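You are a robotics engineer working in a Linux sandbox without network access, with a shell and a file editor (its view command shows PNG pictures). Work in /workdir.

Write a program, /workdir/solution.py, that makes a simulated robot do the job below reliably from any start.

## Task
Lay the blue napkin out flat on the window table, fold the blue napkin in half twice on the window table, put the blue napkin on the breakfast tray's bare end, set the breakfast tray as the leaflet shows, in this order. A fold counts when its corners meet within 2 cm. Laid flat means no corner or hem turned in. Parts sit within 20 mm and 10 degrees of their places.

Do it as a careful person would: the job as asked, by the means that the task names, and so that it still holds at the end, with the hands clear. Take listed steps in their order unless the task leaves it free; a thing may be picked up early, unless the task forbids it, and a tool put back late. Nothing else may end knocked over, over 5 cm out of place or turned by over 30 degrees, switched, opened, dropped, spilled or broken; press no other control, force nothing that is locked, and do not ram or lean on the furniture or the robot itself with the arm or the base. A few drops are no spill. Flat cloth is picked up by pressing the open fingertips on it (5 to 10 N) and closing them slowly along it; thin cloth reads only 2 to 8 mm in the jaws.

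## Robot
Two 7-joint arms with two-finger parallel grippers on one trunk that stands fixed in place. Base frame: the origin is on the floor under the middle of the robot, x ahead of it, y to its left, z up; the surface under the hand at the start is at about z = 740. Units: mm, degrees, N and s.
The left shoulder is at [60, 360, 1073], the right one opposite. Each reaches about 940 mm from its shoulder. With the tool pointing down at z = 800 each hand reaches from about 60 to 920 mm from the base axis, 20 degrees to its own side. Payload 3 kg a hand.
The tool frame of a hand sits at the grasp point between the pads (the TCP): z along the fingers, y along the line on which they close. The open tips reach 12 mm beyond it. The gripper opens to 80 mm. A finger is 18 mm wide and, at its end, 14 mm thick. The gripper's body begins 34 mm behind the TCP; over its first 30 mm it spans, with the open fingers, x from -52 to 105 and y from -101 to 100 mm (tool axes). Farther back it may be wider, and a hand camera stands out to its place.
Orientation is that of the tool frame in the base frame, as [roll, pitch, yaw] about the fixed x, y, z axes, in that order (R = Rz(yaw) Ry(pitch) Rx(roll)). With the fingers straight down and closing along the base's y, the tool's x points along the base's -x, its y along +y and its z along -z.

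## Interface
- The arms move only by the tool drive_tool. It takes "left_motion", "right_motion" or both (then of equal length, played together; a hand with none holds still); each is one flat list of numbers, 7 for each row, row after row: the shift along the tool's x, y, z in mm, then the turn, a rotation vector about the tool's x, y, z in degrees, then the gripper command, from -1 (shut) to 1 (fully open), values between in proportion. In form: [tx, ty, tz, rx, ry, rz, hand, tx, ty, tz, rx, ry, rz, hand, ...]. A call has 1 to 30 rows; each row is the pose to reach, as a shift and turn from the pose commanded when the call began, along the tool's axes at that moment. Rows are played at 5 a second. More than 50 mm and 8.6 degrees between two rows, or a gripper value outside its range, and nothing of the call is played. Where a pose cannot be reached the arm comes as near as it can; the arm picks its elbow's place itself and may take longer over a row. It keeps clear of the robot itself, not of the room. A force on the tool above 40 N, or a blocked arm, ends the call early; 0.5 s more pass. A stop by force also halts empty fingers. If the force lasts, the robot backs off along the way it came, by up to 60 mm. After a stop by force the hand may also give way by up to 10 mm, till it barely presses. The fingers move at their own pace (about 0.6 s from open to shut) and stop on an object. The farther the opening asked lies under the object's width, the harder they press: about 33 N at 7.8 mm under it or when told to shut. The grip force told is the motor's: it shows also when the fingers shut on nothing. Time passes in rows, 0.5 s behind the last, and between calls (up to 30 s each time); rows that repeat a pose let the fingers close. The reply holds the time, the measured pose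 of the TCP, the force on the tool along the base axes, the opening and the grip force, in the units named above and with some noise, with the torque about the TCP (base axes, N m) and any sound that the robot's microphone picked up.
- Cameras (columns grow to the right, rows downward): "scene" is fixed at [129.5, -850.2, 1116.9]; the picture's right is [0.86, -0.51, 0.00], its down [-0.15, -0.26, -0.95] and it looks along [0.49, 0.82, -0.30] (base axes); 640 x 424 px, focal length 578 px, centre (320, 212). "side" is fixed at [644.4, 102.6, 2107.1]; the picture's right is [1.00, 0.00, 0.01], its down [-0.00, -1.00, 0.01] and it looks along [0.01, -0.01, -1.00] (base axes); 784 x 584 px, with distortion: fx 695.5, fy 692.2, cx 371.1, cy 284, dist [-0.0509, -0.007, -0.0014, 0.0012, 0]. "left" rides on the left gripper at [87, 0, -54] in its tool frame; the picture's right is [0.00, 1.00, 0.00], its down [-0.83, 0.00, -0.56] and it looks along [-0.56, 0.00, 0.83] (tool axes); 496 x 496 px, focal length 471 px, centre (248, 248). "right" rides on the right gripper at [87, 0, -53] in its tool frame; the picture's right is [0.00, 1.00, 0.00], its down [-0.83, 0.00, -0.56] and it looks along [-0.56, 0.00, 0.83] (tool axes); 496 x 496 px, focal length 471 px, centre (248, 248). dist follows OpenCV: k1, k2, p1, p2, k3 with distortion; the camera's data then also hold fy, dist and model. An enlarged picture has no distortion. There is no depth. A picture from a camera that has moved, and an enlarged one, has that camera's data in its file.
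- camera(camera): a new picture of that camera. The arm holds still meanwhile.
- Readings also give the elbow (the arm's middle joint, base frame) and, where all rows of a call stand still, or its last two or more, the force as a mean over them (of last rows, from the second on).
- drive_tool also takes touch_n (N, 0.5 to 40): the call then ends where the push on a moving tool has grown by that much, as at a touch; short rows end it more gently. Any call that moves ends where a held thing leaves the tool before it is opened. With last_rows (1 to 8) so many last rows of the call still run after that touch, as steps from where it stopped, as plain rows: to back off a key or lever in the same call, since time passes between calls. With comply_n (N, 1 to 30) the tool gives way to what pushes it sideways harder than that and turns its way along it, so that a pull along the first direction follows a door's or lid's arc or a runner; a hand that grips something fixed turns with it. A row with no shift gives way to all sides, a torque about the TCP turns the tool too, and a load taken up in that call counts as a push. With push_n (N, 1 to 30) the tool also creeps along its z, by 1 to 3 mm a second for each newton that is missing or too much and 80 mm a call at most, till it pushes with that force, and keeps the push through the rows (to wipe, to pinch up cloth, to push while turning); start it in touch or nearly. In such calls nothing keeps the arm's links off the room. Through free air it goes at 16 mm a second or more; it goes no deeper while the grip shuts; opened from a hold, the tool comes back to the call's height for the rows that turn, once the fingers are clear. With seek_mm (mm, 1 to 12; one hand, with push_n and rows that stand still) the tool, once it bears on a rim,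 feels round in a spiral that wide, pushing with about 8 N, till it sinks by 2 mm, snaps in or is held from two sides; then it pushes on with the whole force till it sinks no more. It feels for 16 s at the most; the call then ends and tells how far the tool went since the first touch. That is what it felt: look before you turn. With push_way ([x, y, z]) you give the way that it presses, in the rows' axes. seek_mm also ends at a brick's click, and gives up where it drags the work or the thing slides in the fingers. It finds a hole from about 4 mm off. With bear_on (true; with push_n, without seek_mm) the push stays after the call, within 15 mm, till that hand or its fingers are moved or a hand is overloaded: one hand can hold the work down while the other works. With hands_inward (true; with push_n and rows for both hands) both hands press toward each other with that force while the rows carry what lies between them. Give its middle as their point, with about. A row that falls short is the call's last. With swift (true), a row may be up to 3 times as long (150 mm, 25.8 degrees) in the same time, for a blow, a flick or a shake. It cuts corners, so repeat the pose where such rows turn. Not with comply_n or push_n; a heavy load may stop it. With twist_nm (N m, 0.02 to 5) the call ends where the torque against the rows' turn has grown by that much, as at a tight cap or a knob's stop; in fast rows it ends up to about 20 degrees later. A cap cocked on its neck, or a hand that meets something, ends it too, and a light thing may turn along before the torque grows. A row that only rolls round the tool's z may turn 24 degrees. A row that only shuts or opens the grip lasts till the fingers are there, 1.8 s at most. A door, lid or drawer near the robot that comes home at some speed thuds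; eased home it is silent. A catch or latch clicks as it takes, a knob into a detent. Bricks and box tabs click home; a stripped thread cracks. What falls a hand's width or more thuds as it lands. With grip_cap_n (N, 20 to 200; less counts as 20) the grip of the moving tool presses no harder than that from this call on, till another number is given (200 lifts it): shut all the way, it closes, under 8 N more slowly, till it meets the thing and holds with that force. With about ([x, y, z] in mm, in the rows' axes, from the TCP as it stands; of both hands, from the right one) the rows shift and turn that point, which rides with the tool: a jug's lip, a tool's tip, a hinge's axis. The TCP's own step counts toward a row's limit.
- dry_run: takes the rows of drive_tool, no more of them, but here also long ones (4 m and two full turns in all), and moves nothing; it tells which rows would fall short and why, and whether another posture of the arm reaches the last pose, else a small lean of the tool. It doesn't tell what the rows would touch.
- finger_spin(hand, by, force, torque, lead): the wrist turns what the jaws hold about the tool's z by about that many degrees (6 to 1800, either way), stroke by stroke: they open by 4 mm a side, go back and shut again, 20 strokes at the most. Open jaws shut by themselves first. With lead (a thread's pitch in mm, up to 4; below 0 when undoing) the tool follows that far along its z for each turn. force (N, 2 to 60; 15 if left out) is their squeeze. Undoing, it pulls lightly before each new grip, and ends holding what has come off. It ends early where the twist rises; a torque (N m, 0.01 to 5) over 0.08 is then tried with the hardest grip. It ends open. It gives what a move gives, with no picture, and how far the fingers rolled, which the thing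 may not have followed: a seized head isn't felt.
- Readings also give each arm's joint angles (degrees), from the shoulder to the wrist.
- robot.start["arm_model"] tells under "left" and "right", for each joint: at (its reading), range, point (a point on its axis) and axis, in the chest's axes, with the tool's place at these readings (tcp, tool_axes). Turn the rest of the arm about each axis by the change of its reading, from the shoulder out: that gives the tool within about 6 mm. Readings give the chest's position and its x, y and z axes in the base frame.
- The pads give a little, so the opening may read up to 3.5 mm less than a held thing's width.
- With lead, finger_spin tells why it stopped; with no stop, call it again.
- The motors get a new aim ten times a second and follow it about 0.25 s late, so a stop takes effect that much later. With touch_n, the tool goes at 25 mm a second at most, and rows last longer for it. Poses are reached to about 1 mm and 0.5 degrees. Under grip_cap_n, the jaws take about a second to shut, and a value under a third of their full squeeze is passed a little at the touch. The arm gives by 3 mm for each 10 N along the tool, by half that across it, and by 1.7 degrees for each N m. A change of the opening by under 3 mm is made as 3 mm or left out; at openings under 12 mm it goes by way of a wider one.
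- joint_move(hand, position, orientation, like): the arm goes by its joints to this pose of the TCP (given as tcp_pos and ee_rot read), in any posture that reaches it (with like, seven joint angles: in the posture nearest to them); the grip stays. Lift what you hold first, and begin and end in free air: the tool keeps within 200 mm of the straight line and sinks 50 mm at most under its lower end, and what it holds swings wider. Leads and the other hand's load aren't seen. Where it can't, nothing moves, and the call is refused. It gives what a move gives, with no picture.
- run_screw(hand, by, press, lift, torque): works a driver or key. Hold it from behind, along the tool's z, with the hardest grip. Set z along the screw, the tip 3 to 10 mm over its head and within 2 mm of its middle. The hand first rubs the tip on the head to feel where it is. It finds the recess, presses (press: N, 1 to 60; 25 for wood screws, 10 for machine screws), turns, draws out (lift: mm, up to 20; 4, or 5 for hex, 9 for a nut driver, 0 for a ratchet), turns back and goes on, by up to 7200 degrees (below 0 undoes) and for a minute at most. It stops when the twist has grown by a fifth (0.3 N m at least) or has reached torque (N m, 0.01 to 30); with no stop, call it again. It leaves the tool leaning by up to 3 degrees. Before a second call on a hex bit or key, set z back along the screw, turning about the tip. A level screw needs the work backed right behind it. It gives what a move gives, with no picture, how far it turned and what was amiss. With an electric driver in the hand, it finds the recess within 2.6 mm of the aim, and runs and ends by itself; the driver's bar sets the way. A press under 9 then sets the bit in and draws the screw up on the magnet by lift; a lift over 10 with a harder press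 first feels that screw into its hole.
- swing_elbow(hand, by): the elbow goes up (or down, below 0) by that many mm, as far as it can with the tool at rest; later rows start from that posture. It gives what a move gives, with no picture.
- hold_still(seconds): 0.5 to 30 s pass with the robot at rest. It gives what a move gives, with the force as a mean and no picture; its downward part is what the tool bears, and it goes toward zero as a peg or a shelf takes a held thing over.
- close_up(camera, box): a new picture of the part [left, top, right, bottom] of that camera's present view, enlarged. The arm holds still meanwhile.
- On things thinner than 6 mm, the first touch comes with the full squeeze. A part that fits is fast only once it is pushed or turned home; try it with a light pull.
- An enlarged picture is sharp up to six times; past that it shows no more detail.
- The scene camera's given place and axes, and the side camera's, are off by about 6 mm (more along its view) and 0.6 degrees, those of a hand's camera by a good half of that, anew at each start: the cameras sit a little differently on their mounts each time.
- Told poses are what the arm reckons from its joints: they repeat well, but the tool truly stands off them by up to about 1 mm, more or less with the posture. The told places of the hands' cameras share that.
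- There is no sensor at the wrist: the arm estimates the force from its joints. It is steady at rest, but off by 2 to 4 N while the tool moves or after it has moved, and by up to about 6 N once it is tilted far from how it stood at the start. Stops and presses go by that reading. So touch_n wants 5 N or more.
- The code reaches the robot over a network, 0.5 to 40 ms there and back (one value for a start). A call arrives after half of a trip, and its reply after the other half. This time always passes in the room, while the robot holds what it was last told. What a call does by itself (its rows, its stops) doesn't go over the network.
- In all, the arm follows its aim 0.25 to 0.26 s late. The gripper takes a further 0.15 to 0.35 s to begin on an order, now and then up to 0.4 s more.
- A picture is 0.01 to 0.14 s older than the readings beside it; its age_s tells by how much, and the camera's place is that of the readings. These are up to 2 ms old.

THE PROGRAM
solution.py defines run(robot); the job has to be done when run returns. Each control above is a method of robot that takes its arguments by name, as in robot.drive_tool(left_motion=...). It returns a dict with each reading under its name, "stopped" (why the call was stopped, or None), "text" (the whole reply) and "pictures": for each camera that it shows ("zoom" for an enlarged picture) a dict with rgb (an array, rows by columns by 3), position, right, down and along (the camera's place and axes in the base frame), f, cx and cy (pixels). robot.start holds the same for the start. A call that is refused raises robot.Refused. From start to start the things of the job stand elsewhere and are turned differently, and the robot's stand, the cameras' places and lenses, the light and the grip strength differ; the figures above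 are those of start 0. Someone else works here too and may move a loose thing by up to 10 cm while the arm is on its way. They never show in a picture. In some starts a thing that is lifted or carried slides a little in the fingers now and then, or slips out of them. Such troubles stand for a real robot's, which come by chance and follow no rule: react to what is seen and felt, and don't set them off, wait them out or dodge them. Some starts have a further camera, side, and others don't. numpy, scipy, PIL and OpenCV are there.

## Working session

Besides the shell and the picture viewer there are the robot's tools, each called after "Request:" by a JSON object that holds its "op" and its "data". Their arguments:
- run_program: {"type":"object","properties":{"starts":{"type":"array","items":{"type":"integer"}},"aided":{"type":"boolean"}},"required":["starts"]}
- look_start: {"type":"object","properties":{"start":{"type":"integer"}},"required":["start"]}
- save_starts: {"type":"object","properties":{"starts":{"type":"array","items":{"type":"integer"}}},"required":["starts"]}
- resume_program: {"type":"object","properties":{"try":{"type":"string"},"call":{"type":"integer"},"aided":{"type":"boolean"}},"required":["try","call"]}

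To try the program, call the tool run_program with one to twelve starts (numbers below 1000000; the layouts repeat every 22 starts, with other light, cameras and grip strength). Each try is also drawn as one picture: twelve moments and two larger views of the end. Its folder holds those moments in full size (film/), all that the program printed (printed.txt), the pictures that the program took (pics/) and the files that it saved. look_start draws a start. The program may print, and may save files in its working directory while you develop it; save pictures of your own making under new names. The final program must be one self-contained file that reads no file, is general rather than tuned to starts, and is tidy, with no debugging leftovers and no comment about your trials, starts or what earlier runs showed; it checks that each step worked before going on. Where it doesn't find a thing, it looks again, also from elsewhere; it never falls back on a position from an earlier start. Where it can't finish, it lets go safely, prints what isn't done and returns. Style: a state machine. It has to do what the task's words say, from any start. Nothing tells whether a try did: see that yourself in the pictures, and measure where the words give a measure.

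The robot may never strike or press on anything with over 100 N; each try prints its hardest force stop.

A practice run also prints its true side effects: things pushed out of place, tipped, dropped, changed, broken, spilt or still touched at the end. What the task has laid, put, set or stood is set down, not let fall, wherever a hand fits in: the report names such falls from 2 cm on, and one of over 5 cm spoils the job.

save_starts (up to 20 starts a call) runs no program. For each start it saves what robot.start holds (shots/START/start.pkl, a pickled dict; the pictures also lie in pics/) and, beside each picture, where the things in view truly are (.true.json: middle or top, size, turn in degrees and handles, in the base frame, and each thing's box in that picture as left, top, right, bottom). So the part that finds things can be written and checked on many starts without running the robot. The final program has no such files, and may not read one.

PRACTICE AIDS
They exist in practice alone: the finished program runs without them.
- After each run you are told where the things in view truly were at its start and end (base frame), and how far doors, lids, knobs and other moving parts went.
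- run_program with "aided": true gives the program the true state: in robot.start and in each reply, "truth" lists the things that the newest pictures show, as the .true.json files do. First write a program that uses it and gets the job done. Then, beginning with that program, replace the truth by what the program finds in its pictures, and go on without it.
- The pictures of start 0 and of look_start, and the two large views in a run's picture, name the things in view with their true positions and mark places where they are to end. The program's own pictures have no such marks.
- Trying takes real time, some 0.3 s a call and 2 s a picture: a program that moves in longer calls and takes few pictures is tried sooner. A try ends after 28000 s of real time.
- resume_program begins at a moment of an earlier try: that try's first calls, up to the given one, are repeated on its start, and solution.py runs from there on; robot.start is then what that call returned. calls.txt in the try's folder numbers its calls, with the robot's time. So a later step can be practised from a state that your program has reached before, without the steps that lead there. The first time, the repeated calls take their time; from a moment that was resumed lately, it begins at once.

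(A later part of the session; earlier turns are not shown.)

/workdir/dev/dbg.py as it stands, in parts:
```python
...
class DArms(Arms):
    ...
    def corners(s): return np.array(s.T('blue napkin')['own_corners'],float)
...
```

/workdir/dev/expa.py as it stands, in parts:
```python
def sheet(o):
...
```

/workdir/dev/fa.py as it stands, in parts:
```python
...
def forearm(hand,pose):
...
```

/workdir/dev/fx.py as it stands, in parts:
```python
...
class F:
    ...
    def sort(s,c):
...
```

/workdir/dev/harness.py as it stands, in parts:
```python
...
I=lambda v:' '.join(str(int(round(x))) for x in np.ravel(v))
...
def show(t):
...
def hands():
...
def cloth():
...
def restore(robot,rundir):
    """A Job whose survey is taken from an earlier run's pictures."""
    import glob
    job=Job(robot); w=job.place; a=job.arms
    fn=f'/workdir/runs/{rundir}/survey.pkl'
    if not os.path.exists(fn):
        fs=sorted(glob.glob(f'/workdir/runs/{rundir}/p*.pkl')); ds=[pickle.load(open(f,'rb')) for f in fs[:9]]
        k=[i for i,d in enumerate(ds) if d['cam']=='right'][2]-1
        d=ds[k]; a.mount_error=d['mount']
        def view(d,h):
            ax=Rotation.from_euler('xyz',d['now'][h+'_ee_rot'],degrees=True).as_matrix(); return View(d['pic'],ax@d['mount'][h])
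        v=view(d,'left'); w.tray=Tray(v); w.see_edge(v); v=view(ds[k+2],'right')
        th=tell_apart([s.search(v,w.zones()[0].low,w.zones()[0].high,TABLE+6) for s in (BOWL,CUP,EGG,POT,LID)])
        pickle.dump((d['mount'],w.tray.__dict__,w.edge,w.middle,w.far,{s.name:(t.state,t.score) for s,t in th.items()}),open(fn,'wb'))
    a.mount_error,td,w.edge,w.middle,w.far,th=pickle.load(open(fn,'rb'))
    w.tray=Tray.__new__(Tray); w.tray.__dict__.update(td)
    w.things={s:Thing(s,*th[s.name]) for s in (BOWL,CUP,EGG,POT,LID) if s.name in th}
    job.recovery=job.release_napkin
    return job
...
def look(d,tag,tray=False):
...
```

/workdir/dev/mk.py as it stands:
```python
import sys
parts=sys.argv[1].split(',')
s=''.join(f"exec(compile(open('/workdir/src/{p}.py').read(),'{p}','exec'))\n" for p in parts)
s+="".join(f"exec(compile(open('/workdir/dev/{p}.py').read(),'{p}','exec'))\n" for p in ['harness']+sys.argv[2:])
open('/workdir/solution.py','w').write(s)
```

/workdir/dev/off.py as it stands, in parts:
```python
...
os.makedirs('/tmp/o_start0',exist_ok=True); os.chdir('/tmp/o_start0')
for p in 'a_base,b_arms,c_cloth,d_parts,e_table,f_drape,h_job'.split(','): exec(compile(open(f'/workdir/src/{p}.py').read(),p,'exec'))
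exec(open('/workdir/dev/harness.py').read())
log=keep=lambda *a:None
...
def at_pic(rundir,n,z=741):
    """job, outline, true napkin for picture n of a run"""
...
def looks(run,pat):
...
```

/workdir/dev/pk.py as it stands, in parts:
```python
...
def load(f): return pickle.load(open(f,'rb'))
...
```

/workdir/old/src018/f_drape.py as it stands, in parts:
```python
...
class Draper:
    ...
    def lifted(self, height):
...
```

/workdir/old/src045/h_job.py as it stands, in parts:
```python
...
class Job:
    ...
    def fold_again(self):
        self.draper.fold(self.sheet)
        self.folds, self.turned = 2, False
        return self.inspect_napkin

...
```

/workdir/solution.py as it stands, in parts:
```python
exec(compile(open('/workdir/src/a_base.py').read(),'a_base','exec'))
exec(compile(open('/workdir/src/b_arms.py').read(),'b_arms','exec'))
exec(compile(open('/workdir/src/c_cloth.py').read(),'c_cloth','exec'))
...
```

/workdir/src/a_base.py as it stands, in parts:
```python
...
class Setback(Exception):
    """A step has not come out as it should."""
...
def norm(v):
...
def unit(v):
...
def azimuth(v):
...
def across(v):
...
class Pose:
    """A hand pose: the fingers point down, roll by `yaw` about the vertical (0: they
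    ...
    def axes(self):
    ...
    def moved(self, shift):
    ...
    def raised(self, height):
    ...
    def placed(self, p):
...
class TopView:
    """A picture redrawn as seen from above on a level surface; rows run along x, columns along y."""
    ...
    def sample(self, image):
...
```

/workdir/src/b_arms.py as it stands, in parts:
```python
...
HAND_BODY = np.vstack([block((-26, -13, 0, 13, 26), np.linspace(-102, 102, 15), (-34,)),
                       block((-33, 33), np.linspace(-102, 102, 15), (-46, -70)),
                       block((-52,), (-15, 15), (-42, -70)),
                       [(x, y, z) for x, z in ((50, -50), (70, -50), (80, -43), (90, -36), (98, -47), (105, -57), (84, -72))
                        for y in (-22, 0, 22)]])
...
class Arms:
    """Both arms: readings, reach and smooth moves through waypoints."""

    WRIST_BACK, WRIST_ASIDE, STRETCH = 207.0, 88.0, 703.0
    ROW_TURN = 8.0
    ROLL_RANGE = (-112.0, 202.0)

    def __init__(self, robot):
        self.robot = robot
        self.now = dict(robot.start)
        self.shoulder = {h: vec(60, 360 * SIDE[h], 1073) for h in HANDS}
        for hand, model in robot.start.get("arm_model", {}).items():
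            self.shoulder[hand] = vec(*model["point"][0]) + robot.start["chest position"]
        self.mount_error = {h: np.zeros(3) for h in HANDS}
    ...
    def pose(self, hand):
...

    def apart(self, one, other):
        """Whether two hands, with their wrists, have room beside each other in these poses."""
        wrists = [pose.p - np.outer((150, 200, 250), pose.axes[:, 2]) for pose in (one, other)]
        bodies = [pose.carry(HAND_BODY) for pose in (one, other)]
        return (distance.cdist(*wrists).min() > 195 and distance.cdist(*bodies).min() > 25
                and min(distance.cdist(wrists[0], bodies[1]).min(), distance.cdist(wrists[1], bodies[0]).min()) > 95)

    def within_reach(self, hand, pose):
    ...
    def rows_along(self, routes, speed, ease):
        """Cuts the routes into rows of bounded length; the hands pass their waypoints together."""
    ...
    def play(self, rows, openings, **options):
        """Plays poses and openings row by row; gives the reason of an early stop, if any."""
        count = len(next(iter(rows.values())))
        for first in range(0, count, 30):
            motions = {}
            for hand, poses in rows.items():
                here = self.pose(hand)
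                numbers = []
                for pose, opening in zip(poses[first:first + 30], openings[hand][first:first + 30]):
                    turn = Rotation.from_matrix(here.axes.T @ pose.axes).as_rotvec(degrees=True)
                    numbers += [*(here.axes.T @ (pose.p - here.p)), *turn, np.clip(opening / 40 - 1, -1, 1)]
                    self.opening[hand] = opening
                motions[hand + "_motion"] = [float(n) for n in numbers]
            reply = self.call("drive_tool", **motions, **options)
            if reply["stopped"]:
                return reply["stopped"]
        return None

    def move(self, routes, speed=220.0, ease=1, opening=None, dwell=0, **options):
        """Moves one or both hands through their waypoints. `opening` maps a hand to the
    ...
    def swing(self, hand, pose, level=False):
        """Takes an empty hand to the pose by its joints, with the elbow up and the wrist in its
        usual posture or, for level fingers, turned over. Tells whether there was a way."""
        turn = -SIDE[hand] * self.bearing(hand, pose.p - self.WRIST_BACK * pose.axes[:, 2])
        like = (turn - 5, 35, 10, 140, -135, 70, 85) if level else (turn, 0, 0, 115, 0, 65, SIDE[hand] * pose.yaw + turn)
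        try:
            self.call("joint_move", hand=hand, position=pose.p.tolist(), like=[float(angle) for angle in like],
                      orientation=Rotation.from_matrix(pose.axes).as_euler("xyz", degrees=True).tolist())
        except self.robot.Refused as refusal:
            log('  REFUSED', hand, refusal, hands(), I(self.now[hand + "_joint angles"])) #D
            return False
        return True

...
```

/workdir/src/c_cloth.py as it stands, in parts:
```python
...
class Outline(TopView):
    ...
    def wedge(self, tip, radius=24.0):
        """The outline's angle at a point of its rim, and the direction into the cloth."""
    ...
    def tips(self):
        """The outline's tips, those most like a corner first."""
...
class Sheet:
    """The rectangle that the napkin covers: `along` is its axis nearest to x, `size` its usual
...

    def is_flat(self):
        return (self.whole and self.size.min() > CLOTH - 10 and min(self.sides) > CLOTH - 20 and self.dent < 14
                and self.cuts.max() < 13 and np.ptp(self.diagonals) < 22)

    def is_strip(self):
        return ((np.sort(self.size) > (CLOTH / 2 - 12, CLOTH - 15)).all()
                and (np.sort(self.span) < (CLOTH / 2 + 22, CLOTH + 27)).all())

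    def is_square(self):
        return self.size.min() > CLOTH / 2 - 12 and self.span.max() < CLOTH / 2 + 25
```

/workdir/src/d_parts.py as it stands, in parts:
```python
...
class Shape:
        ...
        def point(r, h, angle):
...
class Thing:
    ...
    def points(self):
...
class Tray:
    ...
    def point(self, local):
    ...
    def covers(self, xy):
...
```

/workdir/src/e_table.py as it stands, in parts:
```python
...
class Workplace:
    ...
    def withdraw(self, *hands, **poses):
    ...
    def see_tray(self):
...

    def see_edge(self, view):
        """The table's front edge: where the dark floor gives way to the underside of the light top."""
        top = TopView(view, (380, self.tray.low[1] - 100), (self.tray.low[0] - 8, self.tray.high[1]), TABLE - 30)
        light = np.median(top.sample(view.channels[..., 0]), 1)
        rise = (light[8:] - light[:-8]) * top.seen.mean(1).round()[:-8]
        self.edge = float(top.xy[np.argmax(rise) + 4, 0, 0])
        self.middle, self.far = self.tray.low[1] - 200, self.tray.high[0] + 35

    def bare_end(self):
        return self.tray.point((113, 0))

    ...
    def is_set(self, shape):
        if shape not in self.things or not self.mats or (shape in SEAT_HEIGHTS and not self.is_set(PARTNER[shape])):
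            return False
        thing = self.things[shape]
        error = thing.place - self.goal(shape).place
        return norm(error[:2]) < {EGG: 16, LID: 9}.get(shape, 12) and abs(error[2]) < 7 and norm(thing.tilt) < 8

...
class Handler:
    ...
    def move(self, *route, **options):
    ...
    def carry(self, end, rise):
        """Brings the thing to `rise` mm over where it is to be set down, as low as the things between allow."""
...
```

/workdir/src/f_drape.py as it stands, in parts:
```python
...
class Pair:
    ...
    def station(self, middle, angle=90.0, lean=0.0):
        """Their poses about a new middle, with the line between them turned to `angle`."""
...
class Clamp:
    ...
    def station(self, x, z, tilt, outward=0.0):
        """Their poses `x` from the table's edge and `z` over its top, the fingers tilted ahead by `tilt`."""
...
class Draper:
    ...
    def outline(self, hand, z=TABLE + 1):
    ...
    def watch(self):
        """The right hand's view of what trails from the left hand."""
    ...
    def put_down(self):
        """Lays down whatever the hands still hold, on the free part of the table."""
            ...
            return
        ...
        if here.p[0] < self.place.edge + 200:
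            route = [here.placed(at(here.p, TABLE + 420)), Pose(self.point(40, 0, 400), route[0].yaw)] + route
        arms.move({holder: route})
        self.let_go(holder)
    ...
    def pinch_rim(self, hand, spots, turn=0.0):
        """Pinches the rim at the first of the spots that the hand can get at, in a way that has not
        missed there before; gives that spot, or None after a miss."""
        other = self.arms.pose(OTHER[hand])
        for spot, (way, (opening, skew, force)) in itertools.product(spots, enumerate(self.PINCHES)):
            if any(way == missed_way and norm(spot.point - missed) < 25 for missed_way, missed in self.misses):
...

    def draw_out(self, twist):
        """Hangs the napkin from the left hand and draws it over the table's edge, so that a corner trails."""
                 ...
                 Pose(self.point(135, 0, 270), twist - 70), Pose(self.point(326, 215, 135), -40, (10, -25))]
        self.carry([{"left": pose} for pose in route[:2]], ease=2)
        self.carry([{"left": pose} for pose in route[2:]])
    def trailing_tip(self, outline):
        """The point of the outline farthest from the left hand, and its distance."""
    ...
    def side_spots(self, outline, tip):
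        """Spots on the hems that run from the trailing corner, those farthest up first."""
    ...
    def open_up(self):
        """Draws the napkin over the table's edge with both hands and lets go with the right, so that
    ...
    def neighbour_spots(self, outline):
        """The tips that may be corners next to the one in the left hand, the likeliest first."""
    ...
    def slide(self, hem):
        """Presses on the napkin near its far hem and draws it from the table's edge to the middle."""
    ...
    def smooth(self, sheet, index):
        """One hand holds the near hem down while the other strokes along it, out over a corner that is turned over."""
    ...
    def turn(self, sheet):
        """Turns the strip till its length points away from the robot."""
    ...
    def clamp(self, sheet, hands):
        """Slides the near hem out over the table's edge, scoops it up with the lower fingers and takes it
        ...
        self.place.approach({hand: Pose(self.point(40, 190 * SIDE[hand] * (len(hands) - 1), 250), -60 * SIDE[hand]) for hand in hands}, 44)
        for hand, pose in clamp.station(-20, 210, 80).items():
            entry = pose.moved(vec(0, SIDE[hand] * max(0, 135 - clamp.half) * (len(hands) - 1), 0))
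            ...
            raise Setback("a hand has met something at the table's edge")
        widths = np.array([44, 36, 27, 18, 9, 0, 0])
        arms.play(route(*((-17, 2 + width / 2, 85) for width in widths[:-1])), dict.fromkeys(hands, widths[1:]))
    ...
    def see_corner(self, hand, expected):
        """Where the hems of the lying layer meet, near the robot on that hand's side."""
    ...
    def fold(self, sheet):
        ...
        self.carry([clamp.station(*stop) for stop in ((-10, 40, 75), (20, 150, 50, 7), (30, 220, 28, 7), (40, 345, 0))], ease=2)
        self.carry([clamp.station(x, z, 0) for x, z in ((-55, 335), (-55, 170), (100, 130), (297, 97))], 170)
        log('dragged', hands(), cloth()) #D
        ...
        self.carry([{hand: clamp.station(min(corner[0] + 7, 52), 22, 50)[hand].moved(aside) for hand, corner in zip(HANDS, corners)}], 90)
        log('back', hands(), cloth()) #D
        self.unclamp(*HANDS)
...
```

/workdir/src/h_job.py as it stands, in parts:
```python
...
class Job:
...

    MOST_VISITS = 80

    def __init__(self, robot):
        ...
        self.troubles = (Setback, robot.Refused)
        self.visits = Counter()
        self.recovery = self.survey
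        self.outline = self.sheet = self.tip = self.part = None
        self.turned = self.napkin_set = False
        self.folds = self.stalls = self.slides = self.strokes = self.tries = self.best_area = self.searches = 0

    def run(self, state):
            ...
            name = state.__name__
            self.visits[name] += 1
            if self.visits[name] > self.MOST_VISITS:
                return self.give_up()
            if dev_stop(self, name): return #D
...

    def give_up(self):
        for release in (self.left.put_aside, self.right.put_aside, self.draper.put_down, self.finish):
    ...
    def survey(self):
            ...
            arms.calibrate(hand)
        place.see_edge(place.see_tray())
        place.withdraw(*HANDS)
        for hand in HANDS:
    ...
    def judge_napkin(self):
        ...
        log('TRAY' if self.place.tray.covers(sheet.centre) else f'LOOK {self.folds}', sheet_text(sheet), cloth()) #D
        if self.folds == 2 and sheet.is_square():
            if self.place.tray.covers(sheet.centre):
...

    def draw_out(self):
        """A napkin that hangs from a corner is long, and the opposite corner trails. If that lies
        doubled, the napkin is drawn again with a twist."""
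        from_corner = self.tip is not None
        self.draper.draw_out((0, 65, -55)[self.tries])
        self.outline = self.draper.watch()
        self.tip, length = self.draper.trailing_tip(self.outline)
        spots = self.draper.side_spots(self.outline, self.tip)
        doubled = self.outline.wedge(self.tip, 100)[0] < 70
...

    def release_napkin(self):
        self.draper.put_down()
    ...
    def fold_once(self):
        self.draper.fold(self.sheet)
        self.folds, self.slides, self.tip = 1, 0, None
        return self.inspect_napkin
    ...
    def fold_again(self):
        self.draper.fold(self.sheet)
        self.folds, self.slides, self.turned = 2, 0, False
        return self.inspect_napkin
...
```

```bash
cd /workdir; cp -r src /tmp/src_052; python - <<'E'
import re
def sub(f,a,b,n=1):
    s=open(f).read(); assert s.count(a)>=1,(f,a); assert n!=1 or s.count(a)==1,(f,a,s.count(a)); open(f,'w').write(s.replace(a,b))
B='src/b_arms.py'
sub(B,'''    def apart(self, one, other):
        """Whether two hands, with their wrists, have room beside each other in these poses."""
        wrists = [pose.p - np.outer((150, 200, 250), pose.axes[:, 2]) for pose in (one, other)]
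        bodies = [pose.carry(HAND_BODY) for pose in (one, other)]
        return (distance.cdist(*wrists).min() > 195 and distance.cdist(*bodies).min() > 25
                and min(distance.cdist(wrists[0], bodies[1]).min(), distance.cdist(wrists[1], bodies[0]).min()) > 95)
''','''    def forearm(self, hand, pose):
        """Points in the forearm, with the elbow up, and in its bulge on the inner side of the wrist."""
        fingers = pose.axes[:, 2]
        back = self.shoulder[hand] - pose.p + self.WRIST_BACK * fingers
        back -= self.WRIST_ASIDE * unit(back - (back @ fingers) * fingers)
        bend = np.arccos(np.clip((self.FOREARM ** 2 + back @ back - self.UPPER_ARM ** 2) / (2 * self.FOREARM * norm(back)), -1, 1))
        way = np.cos(bend) * unit(back) + np.sin(bend) * unit(vec(0, 0, 1) - unit(back)[2] * unit(back))
        bulge = at(across(unit(back[:2])), 0) * 60 * SIDE[hand]
        return self.shoulder[hand] - back + np.vstack([bulge, np.outer((60, 120, 180), way)])

    def apart(self, left, right):
        """Whether the hands, with their wrists and forearms, have room beside each other in these poses."""
        wrists = [pose.p - np.outer((150, 200, 250), pose.axes[:, 2]) for pose in (left, right)]
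        bodies = [pose.carry(HAND_BODY) for pose in (left, right)]
        limbs = [np.vstack([wrist, self.forearm(hand, pose)]) for wrist, hand, pose in zip(wrists, HANDS, (left, right))]
        gaps = ((wrists, 195), (limbs, 154), (bodies, 25), ((wrists[0], bodies[1]), 95), ((wrists[1], bodies[0]), 95))
        return all(distance.cdist(*parts).min() > least for parts, least in gaps)
''')
sub(B,"    ROW_TURN = 8.0\n","    UPPER_ARM, FOREARM = 326.0, 393.0\n    ROW_TURN = 8.0\n")
sub(B,'''            if reply["stopped"]:
                return reply["stopped"]
''','''            if reply["stopped"]:
                return reply["stopped"]
            if any(norm(self.pose(hand).p - poses[:first + 30][-1].p) > 30 for hand, poses in rows.items()):
                return "an arm has fallen short"
''')
sub(B,'''        usual posture or, for level fingers, turned over. Tells whether there was a way."""''','''        usual posture or, for level fingers, turned over. Tells whether it has got there so."""''')
sub(B,'''            return False
        return True
''','''            return False
        joints = self.now[hand + "_joint angles"]
        return not level or (-165 < joints[4] < -85 and 35 < joints[6] < 125)
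''')
E
grep -n "apart" src/*.py | cut -c1-190; sed -n 175,432p src/e_table.py
```

```text
src/b_arms.py:120:    def apart(self, left, right):
src/d_parts.py:155:def tell_apart(choices):
src/e_table.py:54:        if len(routes) == 2 and all(map(arms.apart, *arms.rows_along(routes, 220, 0).values())):
src/e_table.py:148:        found = tell_apart([list(filter(self.credible, fits)) for fits in choices])
src/f_drape.py:119:            if self.arms.apart(left, right):
src/f_drape.py:198:                if self.arms.apart(pose, other):
src/f_drape.py:276:        """Lifts the napkin with both hands and draws them apart till the hem between them is all but taut."""
src/f_drape.py:366:            if opening or all(map(arms.apart, *courses.values())):
    def goal(self, shape):
        """The part as the leaflet wants it."""
        if shape in SEAT_HEIGHTS:
            return shape.standing(self.things[PARTNER[shape]].place, Tray.FLOOR + SEAT_HEIGHTS[shape])
        return shape.standing(self.tray.point(self.mats[shape]), Tray.FLOOR)

    def is_set(self, shape):
        if shape not in self.things or not self.mats or (shape in SEAT_HEIGHTS and not self.is_set(PARTNER[shape])):
            return False
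        thing = self.things[shape]
        error = thing.place - self.goal(shape).place
        return norm(error[:2]) < {EGG: 16, LID: 9}.get(shape, 12) and abs(error[2]) < 7 and norm(thing.tilt) < 8

    def rests(self, thing):
        """Free places in the middle of the table, where both hands reach. A part that lies on its side
        may be put there lying, with its top toward the left shoulder."""
        middle = np.clip(self.middle, -60, 70)
        spots = [spot for spot in (vec(self.edge + x, middle + y) for y in (0, 70, -50) for x in (135, 75, 205))
                 if spot[1] < self.tray.low[1] - 75 and all(norm(spot - other.place[:2]) > 115 for other in self.others(thing.shape))]
        goals = [thing.shape.standing(spot, TABLE) for spot in spots[:2]]
        if thing.is_lying():
            for spot in spots[:1]:
                turn = self.arms.bearing("left", spot) + 180 - azimuth(thing.tilt)
                goals.append(thing.shape.lying(spot, TABLE, azimuth(thing.tilt) + 30 * round(turn / 30)))
        return goals


# ---------------------------------------------------------------- handling the crockery

Grip = namedtuple("Grip", "height radius wall opening width force")
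GRIPS = {
    BOWL: Grip(height=52, radius=49.4, wall=9, opening=36, width=5.5, force=200),
    CUP: Grip(height=40, radius=0, wall=0, opening=68, width=48, force=200),
    EGG: Grip(height=31, radius=0, wall=0, opening=62, width=41, force=20),
    POT: Grip(height=35, radius=0, wall=0, opening=70, width=50, force=200),
    LID: Grip(height=29, radius=0, wall=0, opening=38, width=17, force=200),
}


class Hold:
    """A thing and the pose of the hand that has it."""

    def __init__(self, pose, thing):
        self.pose, self.thing = pose, thing

    def thing_at(self, pose):
        turn = pose.axes @ self.pose.axes.T
        return Thing(self.thing.shape, (*(pose.p + turn @ (self.thing.place - self.pose.p)), *slope(turn @ self.thing.up)))

    def pose_for(self, goal, yaw_change):
        """The pose that makes the thing stand like `goal`."""
        turn = goal.axes @ spin(yaw_change) @ self.thing.axes.T
        return Pose.from_axes(goal.place + turn @ (self.pose.p - self.thing.place), turn @ self.pose.axes,
                              self.pose.yaw + yaw_change)


class Handler:
    """Picks up, carries and sets down crockery with one hand."""

    HOVER = 55.0
    WORST = 35.0

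    def __init__(self, hand, workplace):
        self.hand, self.place, self.arms = hand, workplace, workplace.arms
        self.hold = None
        self.failures = []

    def move(self, *route, **options):
        return self.arms.move({self.hand: route}, **options)

    def awkwardness(self, pose, thing):
        """Infinite for a pose out of reach or without room; large where the hand comes near to something."""
        arms, hand, opening = self.arms, self.hand, GRIPS[thing.shape].opening
        if not (arms.reachable(hand, pose) and arms.reachable(hand, pose.raised(self.HOVER))):
            return np.inf
        obstacles = [other for other in self.place.others(thing.shape) if norm((other.place - thing.place)[:2]) > 18]
        tips = pose.carry(block((-9, 9), (-opening / 2 - 14, opening / 2 + 14), (12,)))
        room = min(self.place.clearance(pose, [opening], obstacles), thing.gap(pose.carry(HAND_BODY)) + 8,
                   tips[:, 2].min() - thing.points()[:, 2].min() + 8)
        roll = SIDE[hand] * (arms.bearing(hand, pose.p) - pose.yaw)
        if room < 1 or abs(roll - 45) > 157 - 0.8 * norm(pose.lean):
            return np.inf
        return max(0, 14 - room) ** 2 / 14 + 0.1 * norm(pose.lean) + 0.01 * abs(roll - 20)

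    def grasps(self, thing):
        grip, bearing = GRIPS[thing.shape], self.arms.bearing(self.hand, thing.place)
        step, most = (180, 90) if thing.is_lying() else (15, 28 + norm(thing.tilt))
        yaws = azimuth(thing.tilt) + np.arange(-540, 541, step)
        slants = np.arange(6.5, most, 6.5)
        height = grip.height + (8 if thing.shape is EGG and self.place.stacked(EGG) else 0)
        for yaw, slant, side in itertools.product(yaws[np.abs(yaws - bearing + 45 * SIDE[self.hand]) < 150],
                                                  (0, *slants, *-slants), (-1, 1) if grip.radius else (0,)):
            radial = heading(yaw + 90) * side
            local = Pose(at(radial * grip.radius, height - thing.shape.level), yaw, heading(yaw) * slant - radial * grip.wall)
            pose = Pose.from_axes(thing.place + thing.axes @ local.p, thing.axes @ local.axes, yaw)
            if norm(pose.lean) < 60:
                yield pose

    def setting(self, hold, goal, yaw_changes=range(-210, 211, 30)):
        """The cost of the best pose in which to set the held thing down like `goal`, and that pose."""
        poses = [(hold.pose_for(goal, change), change) for change in yaw_changes]
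        return min(((self.awkwardness(pose, goal) + 0.01 * abs(change), pose) for pose, change in poses), key=lambda choice: choice[0])

    def plan(self, thing, goals, limit=WORST, near=None):
        """The first of the goals that the thing can be taken to, with the grasp that serves best for
        both ends of the way; or None."""
        def cost(pose):
            doubt = sum(norm(pose.axes - failed.axes) < 0.5 and norm(pose.p - failed.p) < 30 for failed in self.failures)
            return self.awkwardness(pose, thing) + 5 * doubt + (2.5 * norm(pose.axes - near.axes) if near else 0)

        choices = sorted(((cost(pose), pose) for pose in self.grasps(thing)), key=lambda choice: choice[0])
        for goal in goals:
            best, least = None, limit
            for first, pose in choices:
                if first < least:
                    total = first + self.setting(Hold(pose, thing), goal)[0]
                    if total < least:
                        best, least = pose, total
            if best:
                log('plan', self.hand, I([*best.p, best.yaw, *best.lean]), round(least, 1), 'to', I(goal.state)) #D
                return goal, best
        return None

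    def see(self, view, thing, **limits):
        """The thing in a close picture, at its expected place or moved."""
        shape = thing.shape
        fits = [shape.fit(view, thing.state, play=5, **limits)]
        if fits[0].score < 0.55:
            floor = np.clip(thing.points()[:, 2].min(), TABLE + 6, None)
            fits += shape.search(view, thing.place[:2] - 110, thing.place[:2] + 110, floor, **limits)
        best = max(filter(self.place.credible, fits), key=lambda fit: fit.score, default=None)
        log('see', show(best)) #D
        if best is None or best.score < 0.38:
            self.place.doubt(shape)
            raise Setback(f"the {shape.name} is not where it was")
        self.place.things[shape] = best
        return best

    @staticmethod
    def way_up(pose):
        """The steepest direction in which the fingers can leave without moving sideways."""
        return unit(vec(0, 0, 1) - pose.axes[2, 1] * pose.axes[:, 1])

    def aim(self, thing, goals, plan):
        """Hovers over the grasp and looks, till what it sees agrees with the plan."""
        for _ in range(4):
            aimed = plan[1]
            self.place.approach({self.hand: aimed.moved(self.way_up(aimed) * self.HOVER)}, 80)
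            thing = self.see(self.arms.look(self.hand), thing, sink=10)
            plan = self.plan(thing, goals(thing), self.WORST + 5, aimed)
            if plan is None:
                raise Setback(f"there is no room to grasp the {thing.shape.name}")
            if norm(aimed.p - plan[1].p) < 14 and norm(aimed.axes - plan[1].axes) < 0.35:
                return thing, *plan
        raise Setback(f"the {thing.shape.name} is not seen the same way twice")

    def pick(self, thing, grasp):
        arms, hand, shape, grip = self.arms, self.hand, thing.shape, GRIPS[thing.shape]
        self.failures.append(grasp)
        self.move(grasp.moved(self.way_up(grasp) * 42), opening={hand: grip.opening}, dwell=1, grip_cap_n=grip.force)
        self.move(grasp, ease=0, touch_n=9)
        short = norm(arms.pose(hand).p - grasp.p)
        if short > (17 if thing.is_lying() else 6):
            self.move(arms.pose(hand).moved(self.way_up(grasp) * self.HOVER))
            raise Setback(f"the fingers met something at the {shape.name}")
        log('short', round(short)) if short > 3 else 0 #D
        arms.grip([hand], [grip.width + 6, 0, 0])
        log('grasped', shape.name, arms.width(hand), show(thing)) #D
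        del self.place.things[shape]
        lateral = arms.pose(hand).axes[:, 1]
        shift = 0 if grip.radius else lateral * ((arms.pose(hand).p - thing.at_height(grip.height)) @ lateral)
        self.hold = Hold(arms.pose(hand), Thing(shape, (*(thing.place + shift), *thing.tilt)))
        self.check("was missed")
        self.failures.pop()

    def check(self, mishap="has slipped out"):
        shape = self.hold.thing.shape
        if not max(0.6, GRIPS[shape].width - 7) < self.arms.width(self.hand) < GRIPS[shape].width + 3.5:
            self.let_go()
            raise Setback(f"the {shape.name} {mishap}")

    def let_go(self):
        arms, grip, self.hold = self.arms, GRIPS[self.hold.thing.shape], None
        wide = max(grip.width, arms.width(self.hand))
        arms.grip([self.hand], [wide + 4, wide + 4, max(grip.opening, wide + 8)])
        here = arms.pose(self.hand)
        self.move(here.moved(self.way_up(here) * self.HOVER), speed=120, grip_cap_n=200)

    def steer(self, *route, **options):
        """Moves the held thing and makes sure that it has come along."""
        stop = self.move(*route, **options)
        if stop and "left the tool" in stop:
            self.let_go()
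            raise Setback("the part has slipped out")
        self.check()
        log('steer short', I(self.arms.pose(self.hand).p - route[-1].p), I(self.arms.now[self.hand + '_joint angles'])) if norm(self.arms.pose(self.hand).p - route[-1].p) > 4 else 0 #D
        if stop or norm(self.arms.pose(self.hand).p - route[-1].p) > 15:
            raise Setback(stop or "the hand has not got through")

    def carry(self, end, rise):
        """Brings the thing to `rise` mm over where it is to be set down, as low as the things between allow."""
        hold, start = self.hold, self.arms.pose(self.hand)
        for level in TABLE + np.arange(36, 150, 10):
            lifted, over = (pose.raised(max(least, level - hold.thing_at(pose).points()[:, 2].min()))
                            for pose, least in ((start, 16), (end, rise)))
            way = [lifted.toward(over, t) for t in np.linspace(0.08, 0.92, 20)]
            if min(self.place.clearance(pose, [self.arms.width(self.hand)], self.place.others(), hold.thing_at(pose)) for pose in way) > 10:
                break
        log('carry level', level) #D
        self.steer(lifted, over, speed=130, ease=2)

    def see_seat(self, shape):
        """Looks past the held egg or lid at what it is to sit on, unless the hand hides that."""
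        view, support = self.arms.look(self.hand), self.place.things[PARTNER[shape]]
        view.hide(self.hold.thing_at(self.arms.pose(self.hand)).points())
        log('seat visible', round(lookup(view.free, view.pixels(support.points()[None])).mean(), 2)) #D
        if lookup(view.free, view.pixels(support.points()[None])).mean() > 0.6:
            self.see(view, support.shape.standing(support.place, Tray.FLOOR), sink=1.5, tilting=0)
        if not self.place.is_set(support.shape):
            raise Setback(f"the {support.shape.name} has left its mat")

    def put(self, goal):
        """Sets the held thing down by touch; a seat is looked at first, and again if the thing stops high."""
        arms, hand, shape = self.arms, self.hand, goal.shape
        seated = shape in SEAT_HEIGHTS and self.place.tray.covers(goal.place)
        end = self.setting(self.hold, goal)[1]
        self.carry(end, 46 if seated else 20)
        for attempt in range(3 if seated else 1):
            if seated:
                self.steer(end.raised(46), speed=100)
                self.see_seat(shape)
                end = end.moved(self.place.goal(shape).place - self.hold.thing_at(end).place)
            self.steer(*([end.raised(26)] if seated else []), end.raised(12), speed=80)
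            self.move(end.raised(-2.5), speed=10, ease=0, touch_n=6)
            log('down', shape.name, round(arms.pose(hand).p[2] - end.p[2], 1)) #D
            if arms.pose(hand).p[2] - end.p[2] < (3.5 if shape is LID else 9):
                break
        self.place.things[shape] = Thing(shape, (*self.hold.thing_at(end).place, *goal.tilt))
        self.let_go()
        log('put', show(self.place.things[shape])) #D

    def put_aside(self):
        """Frees the hand of whatever it still holds."""
        if self.hold:
            self.check()
            rests = self.place.rests(self.hold.thing)
            self.put(min(rests, key=lambda goal: self.setting(self.hold, goal)[0]))

    def transfer(self, shape, goals, limit=WORST):
        """Takes the part to the first that it can of `goals(thing)`; tells whether there was any."""
        thing = self.place.things[shape]
        plan = self.plan(thing, goals(thing), limit)
        if plan:
            self.place.withdraw(OTHER[self.hand])
            thing, goal, grasp = self.aim(thing, goals, plan)
            self.pick(thing, grasp)
            self.put(goal)
        return bool(plan)
```

```bash
cd /workdir; cat > dev/sub.py <<'E'
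def sub(f,a,b):
    f='/workdir/src/'+{'a':'a_base','b':'b_arms','c':'c_cloth','d':'d_parts','e':'e_table','f':'f_drape','h':'h_job'}[f]+'.py'
    s=open(f).read(); assert s.count(a)==1,(f,a,s.count(a)); open(f,'w').write(s.replace(a,b))
def between(f,a,b,new):
    f='/workdir/src/'+{'a':'a_base','b':'b_arms','c':'c_cloth','d':'d_parts','e':'e_table','f':'f_drape','h':'h_job'}[f]+'.py'
    s=open(f).read(); assert s.count(a)==1,(f,a,s.count(a)); i=s.index(a); j=s.index(b,i); open(f,'w').write(s[:i]+new+s[j:])
E
python - <<'E'
exec(open('/workdir/dev/sub.py').read())
sub('e','''        if len(routes) == 2 and all(map(arms.apart, *arms.rows_along(routes, 220, 0).values())):
''','''        if len(routes) == 2 and all(map(arms.apart, *map(arms.rows_along(routes, 220, 0).get, HANDS))):
''')
between('e','    def see_edge(self, view):','    def bare_end','''    def see_edge(self, view, low, high, z):
        """The table's front edge: where, between these corners, the dark floor gives way to the light wood."""
        top = TopView(view, low, high, z)
        light = np.median(top.sample(view.channels[..., 0]), 1)
        rise = ndimage.gaussian_filter1d(light, 3, order=1) * ndimage.minimum_filter1d(top.seen.mean(1).round(), 25)
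        self.edge = float(top.xy[np.argmax(rise), 0, 0])
        log('edge', self.edge) #D

    def see_table(self):
        """Finds the tray and the table's edge; that is looked at again from straight above."""
        view = self.see_tray()
        self.middle, self.far = self.tray.low[1] - 200, self.tray.high[0] + 35
        self.see_edge(view, (380, self.tray.low[1] - 100), (self.tray.low[0] - 8, self.tray.high[1]), TABLE - 30)

    def measure_edge(self):
        self.withdraw("left", left=Pose((self.edge + 12, self.middle + 90, TABLE + 170), -90))
        self.see_edge(self.arms.look("left"), (self.edge - 35, self.middle - 30), (self.edge + 35, self.middle + 150), TABLE)

''')
sub('e','''        """Finds the tray and the table's edge; that is looked at again from straight above."""
''','')
sub('e','''    def measure_edge(self):
''','''    def measure_edge(self):
        """From straight above the edge, the table's front does not show."""
''')
sub('h','''        place.see_edge(place.see_tray())
        place.withdraw''','''        place.see_table()
        place.withdraw''')
sub('h','''        place.see_edge(place.see_tray())
        for attempt''','''        place.see_table()
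        place.measure_edge()
        for attempt''')

sub('f','''                if self.arms.apart(pose, other):
''','''                if self.arms.apart(**{hand: pose, OTHER[hand]: self.arms.pose(OTHER[hand])}):
''')
sub('f','''        other = self.arms.pose(OTHER[hand])
        for spot, (way''','''        for spot, (way''')
sub('f','all(map(arms.apart, *courses.values()))','all(map(arms.apart, courses["left"], courses["right"]))')
sub('f','''            route = [here.placed(at(here.p, TABLE + 420)), Pose(self.point(40, 0, 400), route[0].yaw)] + route
''','''            route = [Pose(at(here.p + 20, TABLE + 420), here.yaw, (0, 10 * SIDE[holder])), Pose(self.point(40, 0, 400), route[0].yaw)] + route
'''.replace('here.p + 20','here.p + (20, 0, 0)'))
between('f','    def draw_out(self, twist):','        self.carry([{"left": pose} for pose in route[:2]]','''    def draw_out(self):
        """Hangs the napkin from the left hand and draws it over the table's edge, so that a corner trails."""
        self.place.withdraw("right")
        here = self.arms.pose("left")
        route = [here.raised(100), Pose(self.point(95, 0, 470), (here.yaw - 90) / 2, (15, -10)),
                 Pose(self.point(-75, -20, 455), -90), Pose(self.point(-75, -20, 290), -90),
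                 Pose(self.point(135, 0, 270), -70), Pose(self.point(326, 215, 135), -40, (10, -25))]
''')
between('f','        for hand, pose in clamp.station(-20, 210, 80).items():','        widths = np.array([44','''        aside = max(0.0, 145 - clamp.half) * (len(hands) - 1)
        for hand, pose in clamp.station(40, 230, 70, aside / 5).items():
            entry = pose.moved(vec(0, SIDE[hand] * aside, 0))
            if not (arms.swing(hand, entry, level=True) or arms.swing(hand, entry.moved(vec(20, 30 * SIDE[hand], 30)), level=True)):
                raise Setback("a hand finds no way to the table's edge")
        if arms.move(route((-55, 90, 85), (-55, -12, 85)), opening=dict.fromkeys(hands, 44)) or arms.move(
                route((-17, -12, 85)), speed=100) or arms.move(
                route((-20, 0, 85), (-25, 12, 85), (-27, 23, 85), (-26, 27, 85), (-17, 24, 85)), speed=50, ease=0):
            arms.move({hand: [arms.pose(hand).moved(vec(-40, 0, 0))] for hand in hands}, speed=100)
            raise Setback("a hand has met something at the table's edge")
''')
between('f','''        self.carry([clamp.station(x, z, 0) for x, z in ((-55, 335), (-55, 170), (100, 130), (297, 97))], 170)''','''        log('back',''','''        stops, reach = [(-55, 335), (-55, 170), (100, 130)], 304
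        for _ in range(2):
            self.carry([clamp.station(x, z, 0) for x, z in stops + [(reach, 97)]], 170)
            log('dragged', hands(), cloth()) #D
            self.carry([clamp.station(205, 135, 0), clamp.station(105, 85, -18)], 110)
            log('over', hands(), cloth()) #D
            marks = [clamp.point(0, SIDE[hand] * sheet.size[1] / 2) for hand in HANDS]
            depths, asides = np.transpose([self.see_corner(hand, mark + (25, 0)) - mark for hand, mark in zip(HANDS, marks)])
            if depths.min() > 12:
                break
            stops, reach = [(205, 135)], reach + min(22, 40 - depths.max())
        aside = vec(0, asides.mean() if np.ptp(asides) < 20 else min(asides, key=abs), 0)
        depths = np.minimum(depths + (4.5 if sheet.size[1] > 250 else 10), 52)
        self.carry([{hand: clamp.station(depth, 22, 50)[hand].moved(aside) for hand, depth in zip(HANDS, depths)}], 90)
''')

between('c','    def is_flat(self):','    def is_square','''    def is_flat(self):
        return (self.whole and self.size.min() > CLOTH - 10 and min(self.sides) > CLOTH - 20 and self.dent < 14
                and self.cuts.max() < 9.5 and np.ptp(self.diagonals) < 22)

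    def is_strip(self):
        """Whether it is folded once, hem on hem."""
        short, long = np.argsort(self.size)
        return (-12 < self.size[short] - CLOTH / 2 < 6 and self.size[long] > CLOTH - 15 and self.cuts.max() < 9
                and self.span[short] < CLOTH / 2 + 15 and self.span[long] < CLOTH + 22)

''')
sub('c','''    def is_square(self):
        return self.size.min() > CLOTH / 2 - 12 and self.span.max() < CLOTH / 2 + 25
''','''    def is_square(self):
        """Whether it is folded twice, with no layer turned in or standing out."""
        return (self.size.min() > CLOTH / 2 - 12 and self.size.sum() < CLOTH + 16 and self.span.max() < CLOTH / 2 + 19
                and self.cuts.max() < 7.5 and self.dent < 8 and np.ptp(self.diagonals) < 9.5)
''')

sub('h','MOST_VISITS = 80','MOST_VISITS = 120')
sub('h','''        self.visits = Counter()
''','''        self.visits, self.recent = Counter(), Counter()
''')
sub('h','''        self.turned = self.napkin_set = False
        self.folds = self.stalls = self.slides = self.strokes = self.tries = self.best_area = self.searches = 0
''','''        self.turned = self.napkin_set = False
        self.folds = self.best_area = self.searches = 0
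''')
sub('h','''            self.visits[name] += 1
''','''            self.visits[name] += 1
            self.recent[name] += 1
''')
sub('h','''    def give_up(self):''','''    def may(self, state, most):
        """Whether the state has been tried fewer than `most` times since the napkin was last lifted."""
        return self.recent[state.__name__] < most

    def give_up(self):''')
between('h','        if self.folds == 2 and sheet.is_square():','    def release_napkin','''        on_tray = self.place.tray.covers(sheet.centre)
        hanging = self.outline.points[:, 0].min() < self.place.edge and not on_tray
        if self.folds == 2 and sheet.is_square():
            state = self.settle_napkin if on_tray else self.move_napkin if self.turned else self.turn_square
        elif self.folds == 1 and sheet.is_strip():
            state = self.fold_again if sheet.size[0] > sheet.size[1] else self.turn_strip
        else:
            state = self.pull_in if self.folds and hanging else None
        if state and self.may(state, 3):
            return state
        self.folds = 0
        if hanging and self.may(self.slide_napkin, 2):
            return self.slide_napkin
        if sheet.is_flat() and self.may(self.fold_once, 1):
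            return self.fold_once
        if sheet.size.min() < CLOTH - 15:
            return self.take_hem
        near, far = sheet.cuts[[0, 3]].max(), sheet.cuts[[1, 2]].max()
        if far > 13 and far > near:
            self.tip = sheet.corners[3 if sheet.cuts[1] > sheet.cuts[2] else 0]
            return self.take_corner
        return self.smooth_corner if 9.5 <= near < 60 and self.may(self.smooth_corner, 2) else self.take_hem

    def slide_napkin(self):
        far = [hem for hem in self.outline.hems() if hem.inward[0] < -0.8 and hem.length > 225]
        if not far:
            return self.take_hem
        self.draper.slide(far[0])
        return self.inspect_napkin

    def pull_in(self):
        self.draper.pull_in(self.sheet)
        return self.inspect_napkin

    def smooth_corner(self):
        self.draper.smooth(self.sheet, max((0, 3), key=lambda index: self.sheet.cuts[index]))
        return self.inspect_napkin

    def take_hem(self):
        """Lifting the napkin by a hem frees what is turned in on the opposite side. That is done
        as long as the napkin grows by it."""
        area = len(self.outline.points)
        hems = [hem for hem in self.outline.hems() if hem.length > (200 if area > 0.55 * CLOTH ** 2 else 290)
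                and abs(hem.inward[0]) > 0.7 and min(hem.left[0], hem.right[0]) > self.place.edge]
        log('hems', [(round(h.length), round(azimuth(h.inward))) for h in hems], 'stalls', self.best_area) #D
        if area > 1.02 * self.best_area:
            self.best_area = area
            for hem in sorted(hems, key=lambda hem: -hem.length + 12 * hem.inward[0]):
                if self.draper.take_hem(self.outline, hem):
                    return self.lay_toward if hem.inward[0] > 0 else self.lay_away
        return self.take_corner

    def take_corner(self):
        """Takes the tip that is known to be a corner, or else the likeliest tips in turn."""
        spots = self.outline.tips() + [Spot(self.outline.points.mean(0) + vec(0, 30), vec(0, -1))]
        if self.tip is None:
            first = (self.visits["take_corner"] - 1) % min(3, len(spots))
            spots = spots[first:] + spots[:first]
        else:
            spots.sort(key=lambda spot: norm(spot.point - self.tip) > 45)
        if not self.draper.pinch_rim("left", spots):
            raise Setback("the pinch has missed the napkin")
        return self.draw_out

    def draw_out(self):
        """A napkin that hangs from a corner is long, and the opposite corner trails."""
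        self.recent.clear()
        self.best_area = 0
        self.draper.draw_out()
        self.outline = self.draper.watch()
        self.tip, length = self.draper.trailing_tip(self.outline)
        spots = self.draper.side_spots(self.outline, self.tip) #D
        log('drawn span', round(length), 'wedge', round(self.outline.wedge(self.tip, 100)[0]), 'side', round(norm(spots[0].point - self.tip)) if spots else 0, hands(), cloth()) #D
        return self.take_side if length > CLOTH + 20 else self.release_napkin

    def take_side(self):
        spot = self.draper.pinch_rim("right", self.draper.side_spots(self.outline, self.tip), turn=45)
        if spot is None:
            self.outline = self.draper.watch()
            return self.take_side if self.may(self.take_side, 3) else self.release_napkin
        log('side', round(norm(spot.point - self.tip)), I(spot.point)) #D
        self.tip = None
        self.draper.open_up()
        return self.take_neighbour

    def take_neighbour(self):
        if self.draper.pinch_rim("right", self.draper.neighbour_spots(self.draper.watch()), turn=50):
            return self.lay_toward
        return self.take_neighbour if self.may(self.take_neighbour, 3) else self.release_napkin

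    def lay_toward(self):
        self.recent.clear()
        self.draper.lay_toward()
        return self.inspect_napkin

    def lay_away(self):
        self.recent.clear()
        self.draper.lay_away()
        return self.inspect_napkin

''')
sub('h','self.folds, self.slides, self.tip = 1, 0, None','self.folds, self.best_area, self.tip = 1, 0, None')
sub('h','self.folds, self.slides, self.turned = 2, 0, False','self.folds, self.turned = 2, False')
E
cat > dev/fb3.py <<'E'
exec(open('/workdir/dev/off.py').read())
import time
for rd,n,what in (('051_start16',122,'turn'),('051_start16',129,'clamp'),('051_start16',188,'pull'),('051_start9',121,'turn'),('051_start9',128,'clamp'),('051_start7',137,'clamp'),('051_start20',186,'clamp'),('051_start17',196,'clamp')):
    k=[m for r,m,l in looks('051','LOOK 1') if r==rd and m<=n][-1]
    j,o,t=at_pic(rd,k); s=Sheet(o); d=j.draper
    def td(poses,*a):
        print(rd,what,[I([*p.p,p.yaw,*p.lean]) for p in poses.values()],round(time.time()-t0,1)); raise Setback('ok')
    d.touch_down=td; t0=time.time()
    try: {'turn':d.turn,'pull':d.pull_in,'clamp':lambda s:d.clamp(s,HANDS)}[what](s)
    except Setback as e:
        if str(e)!='ok': print(rd,what,e)
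E
python dev/fb3.py
```

```text
051_start16 turn ['560 256 755 -26 -4 -7', '685 50 755 124 0 0'] 0.3
051_start16 clamp ['795 233 755 -58 0 0', '602 113 755 2 12 0'] 0.4
051_start16 pull ['757 188 755 -121 -4 -7', '576 76 755 29 7 4'] 0.3Traceback (most recent call last):
  File "/workdir/dev/fb3.py", line 5, in <module>
    j,o,t=at_pic(rd,k); s=Sheet(o); d=j.draper
          ~~~~~~^^^^^^
  File "<string>", line 12, in at_pic
  File "<string>", line 65, in restore
TypeError: Workplace.see_edge() missing 3 required positional arguments: 'low', 'high', and 'z'
```

```bash
cd /workdir; python - <<'E'
s=open('dev/harness.py').read()
s=s.replace("ds=[pickle.load(open(f,'rb')) for f in fs[:9]]","ds=[pickle.load(open(f,'rb')) for f in fs[:10]]")
s=s.replace("w.see_edge(v); v=view(ds[k+2],'right')","w.middle,w.far=w.tray.low[1]-200,w.tray.high[0]+35; w.edge=float([l for l in open(f'/workdir/runs/{rundir}/log.txt') if 'survey edge' in l][0].split()[4]); v=view([x for x,f in zip(ds,fs) if 'zoom' in f][0],'right')")
open('dev/harness.py','w').write(s)
E
python dev/fb3.py; cat dev/e13.py
```

```text
051_start16 turn ['560 256 755 -26 -4 -7', '685 50 755 124 0 0'] 0.2
051_start16 clamp ['795 233 755 -58 0 0', '602 113 755 2 12 0'] 0.3
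051_start16 pull ['757 188 755 -121 -4 -7', '576 76 755 29 7 4'] 0.3
051_start9 turn ['565 246 755 2 0 -4', '684 36 755 122 3 2'] 0.3
051_start9 clamp ['795 220 755 -89 0 -4', '601 102 755 61 4 7'] 0.4
051_start7 clamp ['799 118 755 -58 0 0', '605 -2 755 62 4 7'] 0.3
051_start20 clamp ['794 18 755 -1 12 0', '596 -94 755 89 0 16'] 0.3
051_start17 clamp ['788 213 755 -57 4 -7', '598 89 755 63 4 7'] 0.4
def dev_stop(job,name): return job.arms.now['clock']>480 or name=='inspect_napkin'
FAULT={0:(EGG,0),2:(EGG,1),14:(CUP,0),15:(POT,0),17:(LID,0),20:(BOWL,0),9:(EGG,0),4:(CUP,1)}.get(START%22)
_carry=Handler.carry; _play=Arms.play; _st=dict(n=0,on=False)
def carry(h,end,rise):
    if FAULT and h.hold.thing.shape is FAULT[0]:
        _st['on']=_st['n']==FAULT[1]; _st['n']+=1
    return _carry(h,end,rise)
def play(a,rows,op,**k):
    if _st['on']:
        _st['on']=False; log('FAULT'); op={h:o[:6]+[80]*len(o[6:]) for h,o in op.items()}
    return _play(a,rows,op,**k)
Handler.carry=carry; Arms.play=play
def run(robot):
    j=Job(robot); j.run(j.survey); a=j.arms
    c=np.array(_T['blue napkin']['centre'][:2]); p=Pose(at(c,TABLE+9))
    j.place.approach({'left':p.raised(70)},70); a.move({'left':[p]},touch_n=8); a.grip(['left'],[40,20,0,0])
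    a.move({'left':[a.pose('left').raised(260),Pose((360,c[1]+60,1000))]}); a.grip(['left'],[80,80,80])
    j.recovery=j.release_part; j.review=j.finish
    j.run(j.inspect_setting); log('END',*[show(t) for t in j.place.things.values()])
```

```bash
cd /workdir; cat > dev/e16.py <<'E'
def dev_stop(job,name): return (name in('take_hem','take_corner') and job.arms.now['clock']>900) or job.arms.now['clock']>1800
E
python dev/mk.py a_base,b_arms,c_cloth,d_parts,e_table,f_drape,h_job e16; python -c "
import ast;[ast.parse(open(f'/workdir/src/{p}.py').read()) for p in 'a_base,b_arms,c_cloth,d_parts,e_table,f_drape,h_job'.split(',')]"; cat dev/[h]arness.py | grep -c def; python -m pyflakes --version 2>/dev/null; grep -n "self\.\(tries\|slides\|strokes\|stalls\|again\)" src/h_job.py
```

```text
19
```

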